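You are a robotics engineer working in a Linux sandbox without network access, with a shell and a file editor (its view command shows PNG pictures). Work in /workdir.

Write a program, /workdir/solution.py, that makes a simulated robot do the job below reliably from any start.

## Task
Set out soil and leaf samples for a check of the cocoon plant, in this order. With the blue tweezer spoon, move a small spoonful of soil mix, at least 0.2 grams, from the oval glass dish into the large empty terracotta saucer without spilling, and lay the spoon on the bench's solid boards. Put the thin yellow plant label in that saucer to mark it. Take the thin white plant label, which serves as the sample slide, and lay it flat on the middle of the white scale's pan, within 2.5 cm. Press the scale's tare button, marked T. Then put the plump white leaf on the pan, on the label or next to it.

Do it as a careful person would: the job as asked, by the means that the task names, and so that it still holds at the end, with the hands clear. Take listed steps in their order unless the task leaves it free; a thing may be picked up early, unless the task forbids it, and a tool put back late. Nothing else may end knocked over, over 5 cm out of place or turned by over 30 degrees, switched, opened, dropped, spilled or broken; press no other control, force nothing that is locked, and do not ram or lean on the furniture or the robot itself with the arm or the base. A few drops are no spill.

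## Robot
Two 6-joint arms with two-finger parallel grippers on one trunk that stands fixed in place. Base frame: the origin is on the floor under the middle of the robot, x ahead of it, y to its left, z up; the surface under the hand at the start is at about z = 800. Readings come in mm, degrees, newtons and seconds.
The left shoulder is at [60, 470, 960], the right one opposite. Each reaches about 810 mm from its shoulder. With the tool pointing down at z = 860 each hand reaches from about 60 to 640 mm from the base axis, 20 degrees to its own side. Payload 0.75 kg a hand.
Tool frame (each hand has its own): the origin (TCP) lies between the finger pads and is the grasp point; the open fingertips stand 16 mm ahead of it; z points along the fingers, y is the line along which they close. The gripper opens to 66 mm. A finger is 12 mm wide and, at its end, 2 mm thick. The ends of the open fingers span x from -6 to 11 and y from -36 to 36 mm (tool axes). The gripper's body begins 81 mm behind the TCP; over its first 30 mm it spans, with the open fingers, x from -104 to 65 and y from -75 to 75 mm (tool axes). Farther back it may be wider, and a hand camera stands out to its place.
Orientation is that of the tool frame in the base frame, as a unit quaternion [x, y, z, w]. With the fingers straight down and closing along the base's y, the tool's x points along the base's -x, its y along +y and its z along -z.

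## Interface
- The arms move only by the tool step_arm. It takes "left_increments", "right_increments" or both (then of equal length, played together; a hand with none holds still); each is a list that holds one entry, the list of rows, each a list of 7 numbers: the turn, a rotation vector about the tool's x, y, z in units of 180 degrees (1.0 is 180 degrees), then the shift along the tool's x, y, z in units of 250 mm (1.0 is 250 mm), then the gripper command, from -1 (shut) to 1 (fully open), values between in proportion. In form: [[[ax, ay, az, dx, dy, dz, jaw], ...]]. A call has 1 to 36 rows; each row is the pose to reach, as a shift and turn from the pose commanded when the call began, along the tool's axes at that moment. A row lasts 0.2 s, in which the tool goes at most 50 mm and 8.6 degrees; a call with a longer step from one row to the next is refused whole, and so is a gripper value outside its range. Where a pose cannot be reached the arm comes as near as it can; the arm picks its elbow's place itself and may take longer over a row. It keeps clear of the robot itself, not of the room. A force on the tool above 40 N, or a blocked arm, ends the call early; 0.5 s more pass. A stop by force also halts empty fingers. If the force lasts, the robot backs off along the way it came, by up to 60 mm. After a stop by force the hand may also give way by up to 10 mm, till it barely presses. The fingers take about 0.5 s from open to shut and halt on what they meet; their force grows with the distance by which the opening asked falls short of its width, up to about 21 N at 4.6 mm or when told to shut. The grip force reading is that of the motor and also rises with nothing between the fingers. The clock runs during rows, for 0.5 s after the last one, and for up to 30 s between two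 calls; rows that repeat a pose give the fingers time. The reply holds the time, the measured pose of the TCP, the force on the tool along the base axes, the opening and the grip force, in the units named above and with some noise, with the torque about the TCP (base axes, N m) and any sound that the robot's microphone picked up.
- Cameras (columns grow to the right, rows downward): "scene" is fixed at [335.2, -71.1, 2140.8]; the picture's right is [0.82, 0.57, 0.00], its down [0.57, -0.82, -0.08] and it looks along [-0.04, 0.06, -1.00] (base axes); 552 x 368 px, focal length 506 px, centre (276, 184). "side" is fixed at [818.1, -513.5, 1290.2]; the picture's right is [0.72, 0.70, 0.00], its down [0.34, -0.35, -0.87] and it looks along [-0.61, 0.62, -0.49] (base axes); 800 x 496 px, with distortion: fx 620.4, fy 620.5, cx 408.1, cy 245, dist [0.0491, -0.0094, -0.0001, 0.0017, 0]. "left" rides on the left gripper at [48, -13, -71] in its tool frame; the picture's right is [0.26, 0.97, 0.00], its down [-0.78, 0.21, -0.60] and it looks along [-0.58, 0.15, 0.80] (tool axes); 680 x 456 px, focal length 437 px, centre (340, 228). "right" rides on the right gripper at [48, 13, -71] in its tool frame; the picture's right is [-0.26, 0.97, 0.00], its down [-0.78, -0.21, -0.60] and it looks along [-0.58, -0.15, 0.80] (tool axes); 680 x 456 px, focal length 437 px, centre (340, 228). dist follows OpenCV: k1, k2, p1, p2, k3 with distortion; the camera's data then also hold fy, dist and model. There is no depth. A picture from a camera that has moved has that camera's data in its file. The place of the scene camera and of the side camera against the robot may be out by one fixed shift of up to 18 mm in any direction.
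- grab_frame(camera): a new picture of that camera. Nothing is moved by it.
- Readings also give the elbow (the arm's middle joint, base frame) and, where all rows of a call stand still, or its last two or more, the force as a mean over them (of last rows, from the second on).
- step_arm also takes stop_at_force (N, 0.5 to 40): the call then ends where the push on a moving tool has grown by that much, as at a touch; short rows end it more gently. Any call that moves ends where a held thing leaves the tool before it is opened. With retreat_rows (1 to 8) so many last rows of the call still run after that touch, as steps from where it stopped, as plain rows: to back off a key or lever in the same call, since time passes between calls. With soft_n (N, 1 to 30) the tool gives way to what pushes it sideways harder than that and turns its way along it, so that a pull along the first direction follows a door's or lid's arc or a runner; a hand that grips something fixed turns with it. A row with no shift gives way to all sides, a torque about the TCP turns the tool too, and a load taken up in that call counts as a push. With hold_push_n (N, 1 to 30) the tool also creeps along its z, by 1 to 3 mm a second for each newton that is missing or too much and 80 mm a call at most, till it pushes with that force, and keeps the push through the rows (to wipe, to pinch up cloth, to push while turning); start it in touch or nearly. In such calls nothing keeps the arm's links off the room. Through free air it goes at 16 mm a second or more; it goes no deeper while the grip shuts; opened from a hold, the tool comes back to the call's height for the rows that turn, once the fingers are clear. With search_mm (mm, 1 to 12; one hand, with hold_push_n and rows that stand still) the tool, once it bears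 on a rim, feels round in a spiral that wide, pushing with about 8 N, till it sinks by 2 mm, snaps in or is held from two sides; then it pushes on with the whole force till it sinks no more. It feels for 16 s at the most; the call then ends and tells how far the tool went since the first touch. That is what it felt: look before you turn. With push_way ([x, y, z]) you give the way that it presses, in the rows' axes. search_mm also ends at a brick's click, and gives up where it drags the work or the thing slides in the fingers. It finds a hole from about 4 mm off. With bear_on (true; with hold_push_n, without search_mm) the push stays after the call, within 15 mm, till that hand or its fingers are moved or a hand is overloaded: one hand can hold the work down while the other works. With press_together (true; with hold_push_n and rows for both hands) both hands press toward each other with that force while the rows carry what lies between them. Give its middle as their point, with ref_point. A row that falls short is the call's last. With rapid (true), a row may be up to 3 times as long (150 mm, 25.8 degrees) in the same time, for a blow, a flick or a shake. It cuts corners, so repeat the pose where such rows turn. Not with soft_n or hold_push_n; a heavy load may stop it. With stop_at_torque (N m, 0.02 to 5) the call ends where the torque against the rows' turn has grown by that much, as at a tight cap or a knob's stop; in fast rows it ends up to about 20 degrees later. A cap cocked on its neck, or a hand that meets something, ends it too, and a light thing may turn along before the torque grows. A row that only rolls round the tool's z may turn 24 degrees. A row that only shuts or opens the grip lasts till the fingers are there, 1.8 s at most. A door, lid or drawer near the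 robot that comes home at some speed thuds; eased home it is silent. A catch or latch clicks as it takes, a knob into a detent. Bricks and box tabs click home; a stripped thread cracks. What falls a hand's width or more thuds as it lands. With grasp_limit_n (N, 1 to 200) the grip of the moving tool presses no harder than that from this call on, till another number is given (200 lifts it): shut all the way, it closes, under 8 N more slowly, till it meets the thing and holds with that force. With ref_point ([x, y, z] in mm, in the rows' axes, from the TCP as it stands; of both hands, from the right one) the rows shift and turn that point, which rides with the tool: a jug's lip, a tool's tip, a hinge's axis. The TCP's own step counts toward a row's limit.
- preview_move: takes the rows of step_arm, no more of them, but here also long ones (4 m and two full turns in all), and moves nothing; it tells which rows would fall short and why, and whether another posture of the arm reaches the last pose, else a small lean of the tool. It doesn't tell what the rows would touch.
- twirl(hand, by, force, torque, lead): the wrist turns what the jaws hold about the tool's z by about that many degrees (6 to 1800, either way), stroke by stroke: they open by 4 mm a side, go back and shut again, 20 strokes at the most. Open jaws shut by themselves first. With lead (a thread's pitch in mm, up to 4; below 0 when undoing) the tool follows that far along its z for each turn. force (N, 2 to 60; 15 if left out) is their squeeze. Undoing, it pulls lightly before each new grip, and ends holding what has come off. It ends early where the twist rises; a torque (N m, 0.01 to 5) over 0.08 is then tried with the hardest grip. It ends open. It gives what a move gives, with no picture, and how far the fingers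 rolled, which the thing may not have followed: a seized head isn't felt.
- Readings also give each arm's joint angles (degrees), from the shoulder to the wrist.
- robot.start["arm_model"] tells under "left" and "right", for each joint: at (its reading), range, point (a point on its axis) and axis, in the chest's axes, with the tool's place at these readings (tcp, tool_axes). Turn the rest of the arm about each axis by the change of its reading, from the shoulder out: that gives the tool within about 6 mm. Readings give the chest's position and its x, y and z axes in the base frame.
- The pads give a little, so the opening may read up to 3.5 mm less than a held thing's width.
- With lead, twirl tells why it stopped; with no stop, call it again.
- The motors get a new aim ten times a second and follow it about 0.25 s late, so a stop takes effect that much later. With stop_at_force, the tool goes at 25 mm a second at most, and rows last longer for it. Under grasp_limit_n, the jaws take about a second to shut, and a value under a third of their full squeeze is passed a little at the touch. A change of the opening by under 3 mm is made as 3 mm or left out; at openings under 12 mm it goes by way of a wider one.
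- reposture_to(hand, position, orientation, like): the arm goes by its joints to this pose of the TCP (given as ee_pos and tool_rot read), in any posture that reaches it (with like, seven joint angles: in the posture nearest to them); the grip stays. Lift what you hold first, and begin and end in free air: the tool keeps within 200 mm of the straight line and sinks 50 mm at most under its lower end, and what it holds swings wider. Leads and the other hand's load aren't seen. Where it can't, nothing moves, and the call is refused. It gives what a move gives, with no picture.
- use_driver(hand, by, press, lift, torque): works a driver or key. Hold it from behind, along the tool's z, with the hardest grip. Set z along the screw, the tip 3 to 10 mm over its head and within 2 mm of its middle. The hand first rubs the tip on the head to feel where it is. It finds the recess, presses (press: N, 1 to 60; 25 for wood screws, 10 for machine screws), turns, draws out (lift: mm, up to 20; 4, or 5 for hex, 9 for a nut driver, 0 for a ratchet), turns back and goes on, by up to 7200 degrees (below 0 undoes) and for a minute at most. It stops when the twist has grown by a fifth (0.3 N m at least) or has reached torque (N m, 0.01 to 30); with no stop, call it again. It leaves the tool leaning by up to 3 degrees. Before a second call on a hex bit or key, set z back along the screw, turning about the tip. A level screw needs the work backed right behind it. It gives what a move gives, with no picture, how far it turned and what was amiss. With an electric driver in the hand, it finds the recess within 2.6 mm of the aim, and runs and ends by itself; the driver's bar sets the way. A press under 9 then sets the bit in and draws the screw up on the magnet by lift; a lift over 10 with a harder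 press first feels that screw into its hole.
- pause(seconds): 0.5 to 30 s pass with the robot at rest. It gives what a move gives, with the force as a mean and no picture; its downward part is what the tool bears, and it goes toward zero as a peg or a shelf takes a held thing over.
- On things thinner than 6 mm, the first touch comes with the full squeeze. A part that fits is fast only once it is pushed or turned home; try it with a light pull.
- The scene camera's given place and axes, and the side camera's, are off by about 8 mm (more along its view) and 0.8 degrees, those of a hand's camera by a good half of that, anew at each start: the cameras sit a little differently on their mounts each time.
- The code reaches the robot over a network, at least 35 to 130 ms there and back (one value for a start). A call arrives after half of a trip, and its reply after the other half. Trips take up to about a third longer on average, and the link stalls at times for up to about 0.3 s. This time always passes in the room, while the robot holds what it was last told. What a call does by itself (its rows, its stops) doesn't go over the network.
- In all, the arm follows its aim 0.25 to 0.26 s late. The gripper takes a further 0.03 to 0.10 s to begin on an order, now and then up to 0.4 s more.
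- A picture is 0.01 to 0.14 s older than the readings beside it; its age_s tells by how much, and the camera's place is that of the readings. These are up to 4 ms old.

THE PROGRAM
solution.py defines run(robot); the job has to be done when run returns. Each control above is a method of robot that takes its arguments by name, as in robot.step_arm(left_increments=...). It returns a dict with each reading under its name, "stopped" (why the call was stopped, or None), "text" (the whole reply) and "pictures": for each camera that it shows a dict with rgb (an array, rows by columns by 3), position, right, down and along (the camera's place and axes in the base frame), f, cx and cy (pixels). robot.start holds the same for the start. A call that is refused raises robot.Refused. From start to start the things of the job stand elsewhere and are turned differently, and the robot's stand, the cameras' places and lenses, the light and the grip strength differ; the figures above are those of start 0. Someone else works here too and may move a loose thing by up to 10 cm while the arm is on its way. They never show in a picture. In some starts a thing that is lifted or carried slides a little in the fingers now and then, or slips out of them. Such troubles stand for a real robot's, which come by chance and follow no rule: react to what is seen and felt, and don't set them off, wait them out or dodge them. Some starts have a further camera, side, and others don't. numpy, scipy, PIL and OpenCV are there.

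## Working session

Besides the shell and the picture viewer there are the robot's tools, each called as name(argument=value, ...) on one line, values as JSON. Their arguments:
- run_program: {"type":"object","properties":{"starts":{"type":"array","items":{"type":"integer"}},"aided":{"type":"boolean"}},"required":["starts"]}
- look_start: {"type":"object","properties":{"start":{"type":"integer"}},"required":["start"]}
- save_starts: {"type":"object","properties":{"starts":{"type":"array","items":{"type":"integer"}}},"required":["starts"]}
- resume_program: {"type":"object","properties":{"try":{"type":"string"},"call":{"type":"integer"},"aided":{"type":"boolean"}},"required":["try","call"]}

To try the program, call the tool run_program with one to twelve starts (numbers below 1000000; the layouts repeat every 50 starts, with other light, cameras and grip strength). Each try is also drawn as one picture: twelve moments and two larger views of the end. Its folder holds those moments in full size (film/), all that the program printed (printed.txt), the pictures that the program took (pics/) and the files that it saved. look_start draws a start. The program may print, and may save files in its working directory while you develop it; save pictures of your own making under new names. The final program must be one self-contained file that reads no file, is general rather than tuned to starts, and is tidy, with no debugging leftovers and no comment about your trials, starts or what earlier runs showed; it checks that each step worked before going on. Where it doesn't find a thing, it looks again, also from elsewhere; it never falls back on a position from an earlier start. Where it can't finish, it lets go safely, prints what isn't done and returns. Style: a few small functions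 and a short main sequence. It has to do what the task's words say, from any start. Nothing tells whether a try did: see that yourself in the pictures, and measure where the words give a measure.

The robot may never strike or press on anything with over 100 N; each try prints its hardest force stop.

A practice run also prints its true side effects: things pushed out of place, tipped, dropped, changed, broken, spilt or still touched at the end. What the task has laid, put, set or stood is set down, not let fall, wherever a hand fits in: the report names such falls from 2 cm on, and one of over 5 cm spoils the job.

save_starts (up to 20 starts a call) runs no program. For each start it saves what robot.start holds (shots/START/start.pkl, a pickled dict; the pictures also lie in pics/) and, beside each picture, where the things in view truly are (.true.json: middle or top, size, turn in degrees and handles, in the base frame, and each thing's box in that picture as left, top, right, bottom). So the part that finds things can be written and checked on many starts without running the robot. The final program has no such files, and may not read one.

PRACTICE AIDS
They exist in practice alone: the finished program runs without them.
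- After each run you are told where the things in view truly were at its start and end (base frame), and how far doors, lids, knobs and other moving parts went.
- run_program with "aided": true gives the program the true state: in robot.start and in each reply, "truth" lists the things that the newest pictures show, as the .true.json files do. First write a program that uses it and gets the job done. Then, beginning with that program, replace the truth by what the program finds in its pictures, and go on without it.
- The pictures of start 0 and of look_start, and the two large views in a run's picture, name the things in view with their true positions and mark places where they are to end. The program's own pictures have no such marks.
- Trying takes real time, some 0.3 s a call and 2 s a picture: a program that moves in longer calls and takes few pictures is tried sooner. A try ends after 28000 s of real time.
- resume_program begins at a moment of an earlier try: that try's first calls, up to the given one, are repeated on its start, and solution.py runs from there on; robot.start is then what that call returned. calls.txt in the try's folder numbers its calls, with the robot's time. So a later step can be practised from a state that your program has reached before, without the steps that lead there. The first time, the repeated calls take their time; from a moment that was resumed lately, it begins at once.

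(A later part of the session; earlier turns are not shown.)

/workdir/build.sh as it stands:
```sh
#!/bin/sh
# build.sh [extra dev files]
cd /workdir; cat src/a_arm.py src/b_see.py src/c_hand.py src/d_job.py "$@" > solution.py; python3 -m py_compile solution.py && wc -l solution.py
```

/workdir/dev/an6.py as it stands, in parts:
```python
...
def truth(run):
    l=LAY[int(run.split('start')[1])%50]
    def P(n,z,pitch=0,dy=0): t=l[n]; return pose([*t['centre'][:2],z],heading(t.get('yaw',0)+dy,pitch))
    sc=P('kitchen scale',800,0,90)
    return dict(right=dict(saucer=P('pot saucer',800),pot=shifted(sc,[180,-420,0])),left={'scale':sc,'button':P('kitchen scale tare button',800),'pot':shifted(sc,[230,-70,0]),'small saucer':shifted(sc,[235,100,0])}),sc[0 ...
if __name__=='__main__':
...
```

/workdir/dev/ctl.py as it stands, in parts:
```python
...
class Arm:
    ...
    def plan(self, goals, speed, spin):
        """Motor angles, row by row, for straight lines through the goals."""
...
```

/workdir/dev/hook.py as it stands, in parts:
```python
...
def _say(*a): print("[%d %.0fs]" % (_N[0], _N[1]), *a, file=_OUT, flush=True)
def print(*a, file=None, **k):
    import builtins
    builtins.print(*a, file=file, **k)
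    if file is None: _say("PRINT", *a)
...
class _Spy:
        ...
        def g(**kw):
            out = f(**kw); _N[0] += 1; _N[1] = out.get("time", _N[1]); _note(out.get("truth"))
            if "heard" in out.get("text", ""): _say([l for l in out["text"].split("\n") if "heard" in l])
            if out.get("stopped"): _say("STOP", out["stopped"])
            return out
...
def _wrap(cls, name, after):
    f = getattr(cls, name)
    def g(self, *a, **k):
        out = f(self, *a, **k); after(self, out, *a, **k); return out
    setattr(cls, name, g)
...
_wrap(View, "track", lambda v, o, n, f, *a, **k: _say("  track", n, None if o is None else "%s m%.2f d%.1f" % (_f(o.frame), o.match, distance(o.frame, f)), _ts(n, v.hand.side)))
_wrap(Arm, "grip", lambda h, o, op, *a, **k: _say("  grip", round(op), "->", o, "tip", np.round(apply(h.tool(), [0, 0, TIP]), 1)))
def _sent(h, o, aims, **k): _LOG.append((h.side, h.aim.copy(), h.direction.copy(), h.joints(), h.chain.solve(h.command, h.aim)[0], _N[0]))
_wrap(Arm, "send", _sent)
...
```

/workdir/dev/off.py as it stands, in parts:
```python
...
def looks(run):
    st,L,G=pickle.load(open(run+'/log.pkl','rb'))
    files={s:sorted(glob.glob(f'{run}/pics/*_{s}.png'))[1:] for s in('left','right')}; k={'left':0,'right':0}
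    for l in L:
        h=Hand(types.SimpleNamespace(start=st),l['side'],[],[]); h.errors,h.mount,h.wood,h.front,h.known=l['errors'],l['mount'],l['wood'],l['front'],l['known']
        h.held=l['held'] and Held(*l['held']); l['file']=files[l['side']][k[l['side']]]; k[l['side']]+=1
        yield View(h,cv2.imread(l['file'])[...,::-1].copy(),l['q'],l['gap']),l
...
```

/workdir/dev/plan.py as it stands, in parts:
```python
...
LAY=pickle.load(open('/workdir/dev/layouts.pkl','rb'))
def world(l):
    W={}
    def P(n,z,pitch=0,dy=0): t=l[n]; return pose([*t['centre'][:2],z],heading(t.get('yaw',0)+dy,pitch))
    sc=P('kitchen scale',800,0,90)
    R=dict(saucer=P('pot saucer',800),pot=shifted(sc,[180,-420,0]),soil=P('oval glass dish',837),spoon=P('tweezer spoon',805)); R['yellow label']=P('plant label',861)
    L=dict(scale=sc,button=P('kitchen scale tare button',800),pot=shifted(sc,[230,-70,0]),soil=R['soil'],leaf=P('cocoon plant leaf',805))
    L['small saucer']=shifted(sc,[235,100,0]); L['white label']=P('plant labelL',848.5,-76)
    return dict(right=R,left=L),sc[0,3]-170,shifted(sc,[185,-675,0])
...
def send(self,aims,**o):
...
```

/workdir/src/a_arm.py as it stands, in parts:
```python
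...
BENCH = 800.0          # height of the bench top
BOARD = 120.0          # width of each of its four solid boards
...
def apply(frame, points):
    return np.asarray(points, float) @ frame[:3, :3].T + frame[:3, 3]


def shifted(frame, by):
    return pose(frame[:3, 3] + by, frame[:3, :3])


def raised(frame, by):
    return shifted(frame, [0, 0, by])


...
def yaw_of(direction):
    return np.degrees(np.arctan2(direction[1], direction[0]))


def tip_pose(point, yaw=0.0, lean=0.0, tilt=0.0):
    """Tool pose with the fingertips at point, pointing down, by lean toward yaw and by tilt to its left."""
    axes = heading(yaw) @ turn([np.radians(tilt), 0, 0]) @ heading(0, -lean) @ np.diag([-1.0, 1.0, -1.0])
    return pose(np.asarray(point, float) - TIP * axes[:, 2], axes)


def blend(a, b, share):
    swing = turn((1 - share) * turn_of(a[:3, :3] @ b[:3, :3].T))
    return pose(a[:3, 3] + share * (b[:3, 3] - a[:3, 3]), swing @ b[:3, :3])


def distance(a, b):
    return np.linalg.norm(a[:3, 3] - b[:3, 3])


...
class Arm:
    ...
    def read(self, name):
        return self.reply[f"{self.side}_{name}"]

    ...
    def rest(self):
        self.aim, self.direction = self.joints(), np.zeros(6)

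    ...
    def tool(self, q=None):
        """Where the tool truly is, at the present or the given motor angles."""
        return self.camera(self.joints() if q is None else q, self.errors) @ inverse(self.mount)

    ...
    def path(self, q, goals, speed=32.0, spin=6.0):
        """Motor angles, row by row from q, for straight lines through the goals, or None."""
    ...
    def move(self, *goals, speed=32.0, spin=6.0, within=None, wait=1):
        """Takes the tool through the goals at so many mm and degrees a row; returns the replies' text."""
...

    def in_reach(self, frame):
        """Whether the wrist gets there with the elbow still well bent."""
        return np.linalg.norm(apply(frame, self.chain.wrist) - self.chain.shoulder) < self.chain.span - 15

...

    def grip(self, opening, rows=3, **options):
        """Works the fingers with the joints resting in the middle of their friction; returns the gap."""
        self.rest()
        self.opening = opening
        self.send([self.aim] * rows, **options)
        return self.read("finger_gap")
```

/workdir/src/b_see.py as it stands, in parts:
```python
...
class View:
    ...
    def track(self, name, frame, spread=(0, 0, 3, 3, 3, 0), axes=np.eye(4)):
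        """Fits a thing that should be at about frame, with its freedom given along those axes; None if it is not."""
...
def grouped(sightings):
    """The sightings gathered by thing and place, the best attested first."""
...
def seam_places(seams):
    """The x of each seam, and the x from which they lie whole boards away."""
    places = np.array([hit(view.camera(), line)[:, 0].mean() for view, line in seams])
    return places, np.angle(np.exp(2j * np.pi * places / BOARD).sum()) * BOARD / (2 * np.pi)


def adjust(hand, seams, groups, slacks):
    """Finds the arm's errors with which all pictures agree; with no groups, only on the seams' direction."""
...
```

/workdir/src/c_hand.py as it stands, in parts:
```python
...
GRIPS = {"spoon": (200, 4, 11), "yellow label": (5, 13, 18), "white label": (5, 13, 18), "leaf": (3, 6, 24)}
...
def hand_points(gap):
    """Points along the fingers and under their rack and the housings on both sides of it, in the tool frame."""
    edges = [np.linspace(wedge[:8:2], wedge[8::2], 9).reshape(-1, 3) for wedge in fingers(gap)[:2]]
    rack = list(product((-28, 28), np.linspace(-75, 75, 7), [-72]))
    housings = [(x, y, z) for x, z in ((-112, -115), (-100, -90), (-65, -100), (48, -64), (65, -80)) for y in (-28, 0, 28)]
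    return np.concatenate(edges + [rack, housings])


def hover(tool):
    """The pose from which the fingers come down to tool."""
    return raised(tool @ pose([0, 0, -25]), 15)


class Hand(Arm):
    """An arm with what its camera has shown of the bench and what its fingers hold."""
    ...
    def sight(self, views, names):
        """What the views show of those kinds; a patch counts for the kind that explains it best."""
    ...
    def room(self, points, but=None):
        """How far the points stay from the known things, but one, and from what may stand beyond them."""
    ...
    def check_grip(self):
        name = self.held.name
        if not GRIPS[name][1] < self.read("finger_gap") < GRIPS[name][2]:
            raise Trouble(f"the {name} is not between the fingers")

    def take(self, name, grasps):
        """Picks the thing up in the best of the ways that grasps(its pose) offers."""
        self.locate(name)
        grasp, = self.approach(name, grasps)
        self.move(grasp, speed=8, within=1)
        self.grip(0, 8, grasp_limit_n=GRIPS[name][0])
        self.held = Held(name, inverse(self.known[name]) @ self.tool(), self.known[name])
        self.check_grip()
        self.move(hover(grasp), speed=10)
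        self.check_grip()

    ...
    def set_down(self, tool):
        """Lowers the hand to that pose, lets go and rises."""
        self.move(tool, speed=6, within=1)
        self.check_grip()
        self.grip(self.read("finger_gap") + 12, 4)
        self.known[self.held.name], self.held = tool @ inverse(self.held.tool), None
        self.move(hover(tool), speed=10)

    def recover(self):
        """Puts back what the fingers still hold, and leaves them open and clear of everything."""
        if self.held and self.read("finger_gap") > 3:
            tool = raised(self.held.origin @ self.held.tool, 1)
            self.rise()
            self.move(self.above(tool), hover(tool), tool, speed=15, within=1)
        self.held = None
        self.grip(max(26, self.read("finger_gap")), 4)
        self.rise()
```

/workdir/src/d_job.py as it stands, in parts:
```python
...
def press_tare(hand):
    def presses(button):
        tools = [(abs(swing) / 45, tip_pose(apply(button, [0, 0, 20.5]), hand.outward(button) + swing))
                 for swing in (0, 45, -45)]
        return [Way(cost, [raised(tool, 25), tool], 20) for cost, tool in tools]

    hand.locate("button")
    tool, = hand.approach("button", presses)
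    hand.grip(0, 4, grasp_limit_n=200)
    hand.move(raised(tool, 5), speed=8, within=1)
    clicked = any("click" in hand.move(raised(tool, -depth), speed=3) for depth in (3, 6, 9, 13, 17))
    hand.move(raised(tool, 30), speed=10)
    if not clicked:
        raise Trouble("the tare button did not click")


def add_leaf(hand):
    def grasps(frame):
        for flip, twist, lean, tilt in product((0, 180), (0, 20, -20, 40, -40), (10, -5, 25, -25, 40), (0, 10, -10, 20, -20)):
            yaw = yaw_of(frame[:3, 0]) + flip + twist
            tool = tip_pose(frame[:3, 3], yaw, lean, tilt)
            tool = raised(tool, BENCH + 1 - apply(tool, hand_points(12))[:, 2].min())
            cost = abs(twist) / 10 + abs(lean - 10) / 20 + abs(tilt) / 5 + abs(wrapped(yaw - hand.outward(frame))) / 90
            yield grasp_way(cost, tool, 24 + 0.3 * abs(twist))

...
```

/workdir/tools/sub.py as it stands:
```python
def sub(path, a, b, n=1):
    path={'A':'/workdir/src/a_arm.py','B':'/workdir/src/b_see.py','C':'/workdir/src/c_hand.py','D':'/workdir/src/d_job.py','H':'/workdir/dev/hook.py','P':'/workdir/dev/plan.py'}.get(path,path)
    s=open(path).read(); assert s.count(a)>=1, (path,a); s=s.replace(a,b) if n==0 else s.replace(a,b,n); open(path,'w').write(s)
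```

```bash
cd /workdir && cat > dev/an7.py <<'E'
# recalibrates with chosen looks and shows the landmark errors in all later looks
import sys
__name__='x'; exec(open('/workdir/dev/an6.py').read())
def report(h,VL,W):
    ref='scale' if h.side=='left' else 'saucer'
    G=grouped(h.sight([v for v,l in VL[:10]],[ref]))[0][0].frame
    off=np.r_[G[:2,3]-W[ref][:2,3],0]; print('off',off,'errors',h.errors)
    for v,l in VL[10:]:
        out=[]
        for n,f in W.items():
            f=shifted(f,off); s=v.track(n,f,spread=(0,0,3,10,10,10))
            if s and s.match>.965 and len(s.edge)>40: out.append('%s %s'%(n,s.frame[:3,3]-f[:3,3]))
        print(' ',l['n'],h.tool(v.q)[:3,3].round(),'; '.join(out))
def load(run,side):
    VL=[(v,l) for v,l in looks(run) if l['side']==side]
    h=VL[-1][0].hand; h.landmarks=["scale", "button", "small saucer"] if side=='left' else ['saucer','pot']; h.known={}; h.held=None
    for v,l in VL: v.hand=h
    return h,VL
if sys.argv[1:]:
    run,side=sys.argv[1:3]; W,front=truth(run); h,VL=load(run,side)
    extra=[int(a) for a in sys.argv[3:]]
    views=[v for v,l in VL[:10]]+[v for v,l in VL if l['n'] in extra]
    seams=[(view, line) for view in views for line in view.seams()]
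    places,origin=seam_places(seams); print(np.round(places-h.front))
    seams = [seam for seam, x in zip(seams, places) if x < h.front + 3.6 * BOARD]
    h.landmarks+=['pot']*(side=='left')
    groups = grouped([seen for seen in h.sight(views, h.landmarks) if seen.match > 0.85]); print([(g[0].name,len(g)) for g in groups])
    adjust(h, seams, [group for group in groups if len(group) > 1], (1,.5))
    report(h,VL,W[side])
E
python3 dev/an7.py runs/024_start16 left; python3 dev/an7.py runs/024_start16 left 220 237 244 180
```

```text
[120. 360. 240. 120. 360. 240. 360. 119. 240. 360. 240. 360. 240. 120. 120. 240. 359. 240. 120.  57. 293. 360. 239. 120. 359. 240. 239. 360. 120.]
[('small saucer', 8), ('scale', 5), ('button', 3), ('scale', 1), ('pot', 1)]
off [5.7 0.3 0. ] errors [ 0.6  0.2 -0.2 -1.7 -1.   1.   0.1  0.3 -0.7  4.4 -4.  -6.2 -0.   0.2  0.2 -0.8  0.3 -0.  -0.7]
  169 [331. 160. 912.] scale [0.  0.7 0.7]; button [-1.7  1.4  3.9]
  172 [ 346.  233. 1066.] scale [ 0.1  0.  -0.9]; button [-0.6  0.9  2. ]
  174 [577. 147. 950.] small saucer [-0.1 -0.2  2.4]
  180 [623. 115. 919.] small saucer [ 3.3  2.5 -0.1]
  191 [499. 194. 875.] scale [0.1 0.4 0.1]
  201 [410. 212. 979.] scale [ 0.5  0.1 -0.7]; pot [ 2.8 -0.9 -0.8]
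  203 [332. 157. 912.] scale [-0.2  0.8  0.4]; button [-1.9  1.4  3.9]; pot [-1.6  0.2  2.6]
  207 [359. 136. 860.] button [-1.6  1.2  3.3]
  218 [409. 213. 976.] scale [ 0.9  0.3 -0.4]; pot [ 2.8 -1.  -0.1]
  220 [652. 226. 881.] pot [-3.9  3.7  8.3]
  224 [702. 204. 851.] pot [-0.5  0.   4. ]
  235 [408. 214. 972.] scale [ 1.   0.2 -1. ]; pot [ 3.1 -0.9 -0.5]
  237 [648. 227. 861.] pot [-0.4  0.4  3.4]
  244 [706. 201. 849.] pot [ 0.4 -0.1  4. ]; small saucer [2.5 0.7 2.3]
  250 [413. 212. 973.] scale [ 0.7 -0.  -0.3]; pot [ 2.9 -0.9 -0.3]
  252 [656. 217. 873.] pot [0.  0.3 3.1]
  259 [705. 202. 848.] pot [ 0.1 -0.   3.7]; small saucer [1.9 0.9 2.3]
  273 [461. 221. 873.] scale [ 1.4  1.2 -0.5]; pot [-7.4  6.   4.4]
  283 [408. 213. 970.] scale [ 0.7 -0.2 -0.6]; pot [ 3.  -1.6 -0.3]
[120. 360. 240. 120. 360. 240. 360. 119. 240. 360. 240. 360. 240. 120. 120. 240. 359. 240. 120.  57. 293. 360. 239. 120. 359. 240. 239. 360. 120.]
[('small saucer', 9), ('scale', 5), ('button', 3), ('scale', 1), ('pot', 1)]
off [5.7 0.3 0. ] errors [ 0.6  0.2 -0.3 -1.7 -0.9  1.   0.1  0.3 -0.7  4.5 -4.1 -6.2  0.   0.2  0.2 -0.6  0.4  0.  -0.8]
  169 [331. 160. 912.] scale [0.  0.7 0.6]; button [-1.7  1.4  3.8]
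  172 [ 346.  233. 1066.] scale [ 0.2 -0.  -0.9]; button [-0.6  0.9  1.9]
  174 [577. 147. 950.] small saucer [-0.2 -0.1  2.1]
  180 [623. 115. 919.] small saucer [ 3.   2.3 -0. ]
  191 [499. 194. 875.] scale [ 0.1  0.4 -0.1]
  201 [410. 212. 978.] scale [ 0.5  0.1 -0.8]; pot [ 2.8 -1.  -0.9]
  203 [332. 157. 912.] scale [-0.1  0.7  0.4]; button [-1.8  1.4  3.8]; pot [-1.6  0.2  2.5]
  207 [359. 136. 860.] button [-1.6  1.2  3.2]
  218 [409. 214. 976.] scale [ 0.9  0.3 -0.5]; pot [ 2.9 -1.  -0.2]
  220 [652. 226. 881.] pot [-3.9  3.8  8. ]
  224 [701. 204. 850.] pot [-0.5  0.   3.6]
  235 [408. 214. 972.] scale [ 1.   0.1 -1.1]; pot [ 3.2 -0.9 -0.6]
  237 [648. 227. 861.] pot [-0.5  0.5  3.2]
  244 [706. 202. 848.] pot [ 0.4 -0.2  3.6]; small saucer [2.4 0.8 1.9]
  250 [413. 212. 973.] scale [ 0.7 -0.  -0.4]; pot [ 2.9 -0.9 -0.4]
  252 [656. 217. 873.] pot [-0.   0.3  2.8]
  259 [705. 202. 848.] pot [ 0.  -0.   3.3]; small saucer [1.9 0.9 1.9]
  273 [461. 221. 873.] scale [ 1.3  1.2 -0.6]; pot [-7.2  5.8  4.3]
  283 [408. 213. 970.] scale [ 0.8 -0.2 -0.6]; pot [ 3.  -1.6 -0.4]
```

```bash
cd /workdir && cat > /tmp/b.py <<'E'
import sys
__name__='x'; exec(open('/workdir/dev/plan.py').read())
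for i in range(50):
    st=pickle.load(open(f'/workdir/shots/{i}/start.pkl','rb'))
    W,FRONT,CREAM=world(LAY[i]); h=Hand(types.SimpleNamespace(start=st),'left',[],[]); h.known=dict(W['left']); h.front=FRONT
    f=h.known['leaf']; res={}
    for flip,twist,lean,tilt in product((0,180),range(-75,76,15),(10,-5,25,-25,32,40,48,55),(0,10,-10,20,-20)):
        yaw=yaw_of(f[:3,0])+flip+twist; tool=tip_pose(f[:3,3],yaw,lean,tilt)
        tool=raised(tool,BENCH+1-apply(tool,hand_points(12))[:,2].min()); op=24+.3*abs(twist)
        if not (h.in_reach(tool) and h.in_reach(hover(tool))): continue
        r=h.room(np.concatenate([apply(p,hand_points(op)) for p in (tool,hover(tool))])).min()
        k=(abs(tilt),abs(twist))
        if r>res.get(k,(-99,))[0]: res[k]=(r,lean,tool)
    best=res.get((0,0),(-99,))[0]
    if best<10:
        print(i,f[:3,3],'yaw %.0f'%yaw_of(f[:3,0]),'dist %.0f'%np.linalg.norm((f[:3,3]-h.chain.shoulder)[:2]))
        for t in (0,10,20): print('    tilt',t,' '.join('%4.0f/%-3d'%res.get((t,w),(-99,0))[:2] for w in range(0,76,15)))
E
python3 /tmp/b.py
```

```text
5 [608. 242. 805.] yaw 6 dist 593
    tilt 0    2/48     7/40     8/32     5/25     8/-5    16/25 
    tilt 10    8/40    11/40    11/40    11/25    12/25    19/25 
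    tilt 20   10/-25   10/-25    8/40    13/32    14/25    18/25 
7 [548. 329. 805.] yaw -78 dist 508
    tilt 0    2/48     2/55     4/55     4/32     9/32    15/32 
    tilt 10    4/40     4/55     4/55     5/48     9/40    15/32 
    tilt 20    7/25     6/48     5/55     6/55    10/55    15/40 
8 [523. 143. 805.] yaw 83 dist 567
    tilt 0    3/25     4/40     2/-25    2/10     5/-5    10/-5 
    tilt 10    6/-25    3/40     5/55     2/25     5/10    10/-5 
    tilt 20    6/48     4/-25    3/55     2/32     5/25     9/-5 
13 [628. 249. 805.] yaw 35 dist 610
    tilt 0  -14/25    -7/48    -1/25    -1/48     9/32     8/25 
    tilt 10    0/10     2/10     9/10    14/10    20/10    14/-5 
    tilt 20    4/10     6/10     9/10    15/10    19/10    16/10 
16 [718. 198. 805.] yaw 49 dist 712
    tilt 0  -99/0    -99/0    -99/0    -15/55    -1/40     3/48 
    tilt 10  -99/0    -99/0    -20/48    -9/40    -0/40    11/40 
    tilt 20  -99/0    -99/0      0/32    -2/32     8/40     8/40 
17 [685. 250. 805.] yaw 6 dist 663
    tilt 0    1/32     1/40     2/32     3/25     3/32     5/40 
    tilt 10    8/48     1/55     2/40     3/32     8/25    10/25 
    tilt 20    6/55     4/25     4/48     6/-25   10/25    15/25 
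20 [531. 309. 805.] yaw 88 dist 498
    tilt 0    9/25     8/32     8/-5    12/-5    18/-5    24/10 
    tilt 10   10/-5    10/48     9/25    13/10    19/-5    24/10 
    tilt 20    7/-5     9/25    12/32    17/25    21/-5    24/10 
23 [592. 292. 805.] yaw 88 dist 561
    tilt 0    5/25     6/40     7/40     9/40    13/40    18/25 
    tilt 10    8/-25    8/32     8/40    10/40    13/32    18/32 
    tilt 20   11/10    10/32    10/48    10/40    13/32    18/32 
29 [484. 300. 805.] yaw -171 dist 457
    tilt 0    5/32     9/40     9/25    14/25    16/10    18/10 
    tilt 10   10/40     8/25    11/32    14/25    17/10    18/10 
    tilt 20    9/-5    10/-5    10/32    14/25    19/10    19/-5 
30 [449. 396. 805.] yaw 165 dist 396
    tilt 0    3/25     5/55     6/55     8/55    12/55    18/48 
    tilt 10    6/32     7/55     7/55     9/55    12/55    18/48 
    tilt 20    8/40     8/55     8/55    10/55    12/55    18/48 
31 [527. 227. 805.] yaw 120 dist 527
    tilt 0    5/-5     5/-5     8/-5    11/-5    16/-5     8/10 
    tilt 10    8/-5     8/-5    10/-5    14/-5    18/-5     9/-5 
    tilt 20    8/10    11/-5    12/10    15/-5    17/-5    13/25 
33 [626. 297. 805.] yaw 172 dist 592
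    tilt 0    7/55     3/-25    5/25     5/25    10/10    11/25 
    tilt 10    6/55     6/25     6/32     9/25    14/-5    21/10 
    tilt 20    5/55     8/48     8/32    10/25    14/25    20/10 
36 [548. 359. 805.] yaw -86 dist 500
    tilt 0    3/10     1/10     4/25     6/25    12/-5    18/25 
    tilt 10    4/10     3/10     7/32    10/32    13/-5    17/-5 
    tilt 20    7/10     7/25     8/32    11/40    10/-5    15/10 
37 [699. 296. 805.] yaw -29 dist 662
    tilt 0    5/32     6/32     9/32   -18/25   -19/32   -99/0  
    tilt 10    4/48     6/40    12/32    11/32    -9/25   -10/32 
    tilt 20    6/55     9/40    14/32    17/25    17/10     7/-5 
38 [544. 245. 805.] yaw 63 dist 534
    tilt 0    4/-25    5/25    10/25    11/-5    20/-5    21/10 
    tilt 10   11/25    11/32     9/40    12/-5    19/-5    21/10 
    tilt 20   13/32    10/10     6/10    12/-25   17/10    22/10 
39 [581. 242. 805.] yaw -147 dist 569
    tilt 0    3/10     8/40    16/-25   19/25    18/-5    16/10 
    tilt 10   13/25    14/32    19/32    22/25    20/-5    18/10 
    tilt 20   23/-5    21/25    19/25    22/25    19/10    21/10 
44 [616. 253. 805.] yaw -21 dist 597
    tilt 0    5/25     6/40     4/10     8/10    12/10    12/25 
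    tilt 10    7/-25    3/40     6/10     9/10    13/-5    18/10 
    tilt 20    8/40     7/25    10/-5    11/-5    15/10    18/10 
45 [543. 134. 805.] yaw -105 dist 588
    tilt 0    2/-5     7/48     8/32     9/25    16/-5    23/-5 
    tilt 10   10/10     9/55    10/40    10/25    14/10    19/10 
    tilt 20    9/25    10/-25    8/40    14/-25   15/25    21/10 
```

```bash
cd /workdir && cat tools/sub.py && cat > /tmp/e.py <<'E'
exec(open('/workdir/tools/sub.py').read())
sub('A','''    def in_reach(self, frame):''','''    def close_in(self, goal):
        """Goes straight to a goal where the fingers may touch something, settling just short of it."""
        here = self.tool(self.aim)
        self.move(blend(goal, here, min(1, 6 / distance(here, goal))), speed=8, within=1)
        self.move(goal, speed=3)

    def in_reach(self, frame):''')
sub('A','''    def grip(self, opening, rows=3, **options):
        """Works the fingers with the joints resting in the middle of their friction; returns the gap."""
        self.rest()
        self.opening = opening
        self.send([self.aim] * rows, **options)
        return self.read("finger_gap")''','''    def grip(self, opening, rows=4, sink=0.0, **options):
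        """Works the fingers while the hand sinks by that much, or else rests in the middle of its friction."""
        self.rest()
        self.opening = opening
        aims = sink > 1 and self.path(self.aim, [raised(self.tool(), -sink)], speed=sink / 3) or [self.aim]
        self.send(aims + aims[-1:] * (rows - 1), **options)''')
sub('C','''        self.move(grasp, speed=8, within=1)
        self.grip(0, 8, grasp_limit_n=GRIPS[name][0])''','''        sink = abs(grasp[2, 1]) * (self.opening - 12) / 2     # the lower finger of a tilted hand rises as it shuts
        self.close_in(raised(grasp, sink))
        self.grip(0, 8, sink, grasp_limit_n=GRIPS[name][0])''')
sub('C','''        self.move(tool, speed=6, within=1)
        self.check_grip()
        self.grip(self.read("finger_gap") + 12, 4)''','''        self.close_in(tool)
        self.check_grip()
        self.grip(self.read("finger_gap") + 12)''')
sub('C','''self.grip(max(26, self.read("finger_gap")), 4)''','''self.grip(max(26, self.read("finger_gap")))''')
sub('D','''hand.grip(0, 4, grasp_limit_n=200)''','''hand.grip(0, grasp_limit_n=200)''')
sub('D','''(0, 20, -20, 40, -40), (10''','''(0, 20, -20, 40, -40, 55, -55), (10''')
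sub('D','''24 + 0.3 * abs(twist)''','''24 + 0.33 * abs(twist)''')
sub('H','''_say("  grip", round(op), "->", o,''','''_say("  grip", round(op), "->", h.read("finger_gap"),''')
sub('H','''def _sent(''','''_wrap(Arm, "close_in", lambda h, o, g: _say("  closed in, off by", np.round(h.tool()[:3, 3] - g[:3, 3], 1), "force", h.read("wrist_force")))
def _sent(''')
E
python3 /tmp/e.py && ./build.sh dev/hook.py && python3 dev/plan.py 16 13 7 5
```

```text
def sub(path, a, b, n=1):
    path={'A':'/workdir/src/a_arm.py','B':'/workdir/src/b_see.py','C':'/workdir/src/c_hand.py','D':'/workdir/src/d_job.py','H':'/workdir/dev/hook.py','P':'/workdir/dev/plan.py'}.get(path,path)
    s=open(path).read(); assert s.count(a)>=1, (path,a); s=s.replace(a,b) if n==0 else s.replace(a,b,n); open(path,'w').write(s)
1237 solution.py
16 All done.
    cream 75('move_soil', 413) q5 29('move_soil', 331) q4 85 soil -9 spoon 135 saucer -14 slide 0 tare -1 leaf -0 | ways 0.0 6.0 0.7 0.0 0.3 0.8 0.0 0.0 0.0 16.0 1.0 | rows 1334 6s
13 All done.
    cream 64('move_soil', 68) q5 26('move_soil', 333) q4 89 soil -9 spoon 128 saucer -14 slide 0 tare -1 leaf 0 | ways 0.0 6.0 0.7 0.0 0.3 0.8 0.0 0.0 0.0 6.9 0.8 | rows 1348 6s
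7 All done.
    cream 64('move_soil', 75) q5 26('move_soil', 331) q4 89 soil -9 spoon 102 saucer -14 slide 0 tare -1 leaf -0 | ways 0.0 6.0 0.7 0.0 0.3 0.8 0.0 0.0 0.0 7.4 0.4 | rows 1312 5s
5 All done.
    cream 64('move_soil', 66) q5 26('add_leaf', 1226) q4 89 soil -9 spoon 107 saucer -14 slide 0 tare -1 leaf -0 | ways 0.0 6.0 0.7 0.0 0.3 0.8 0.0 0.0 0.0 6.4 1.0 | rows 1323 5s
```

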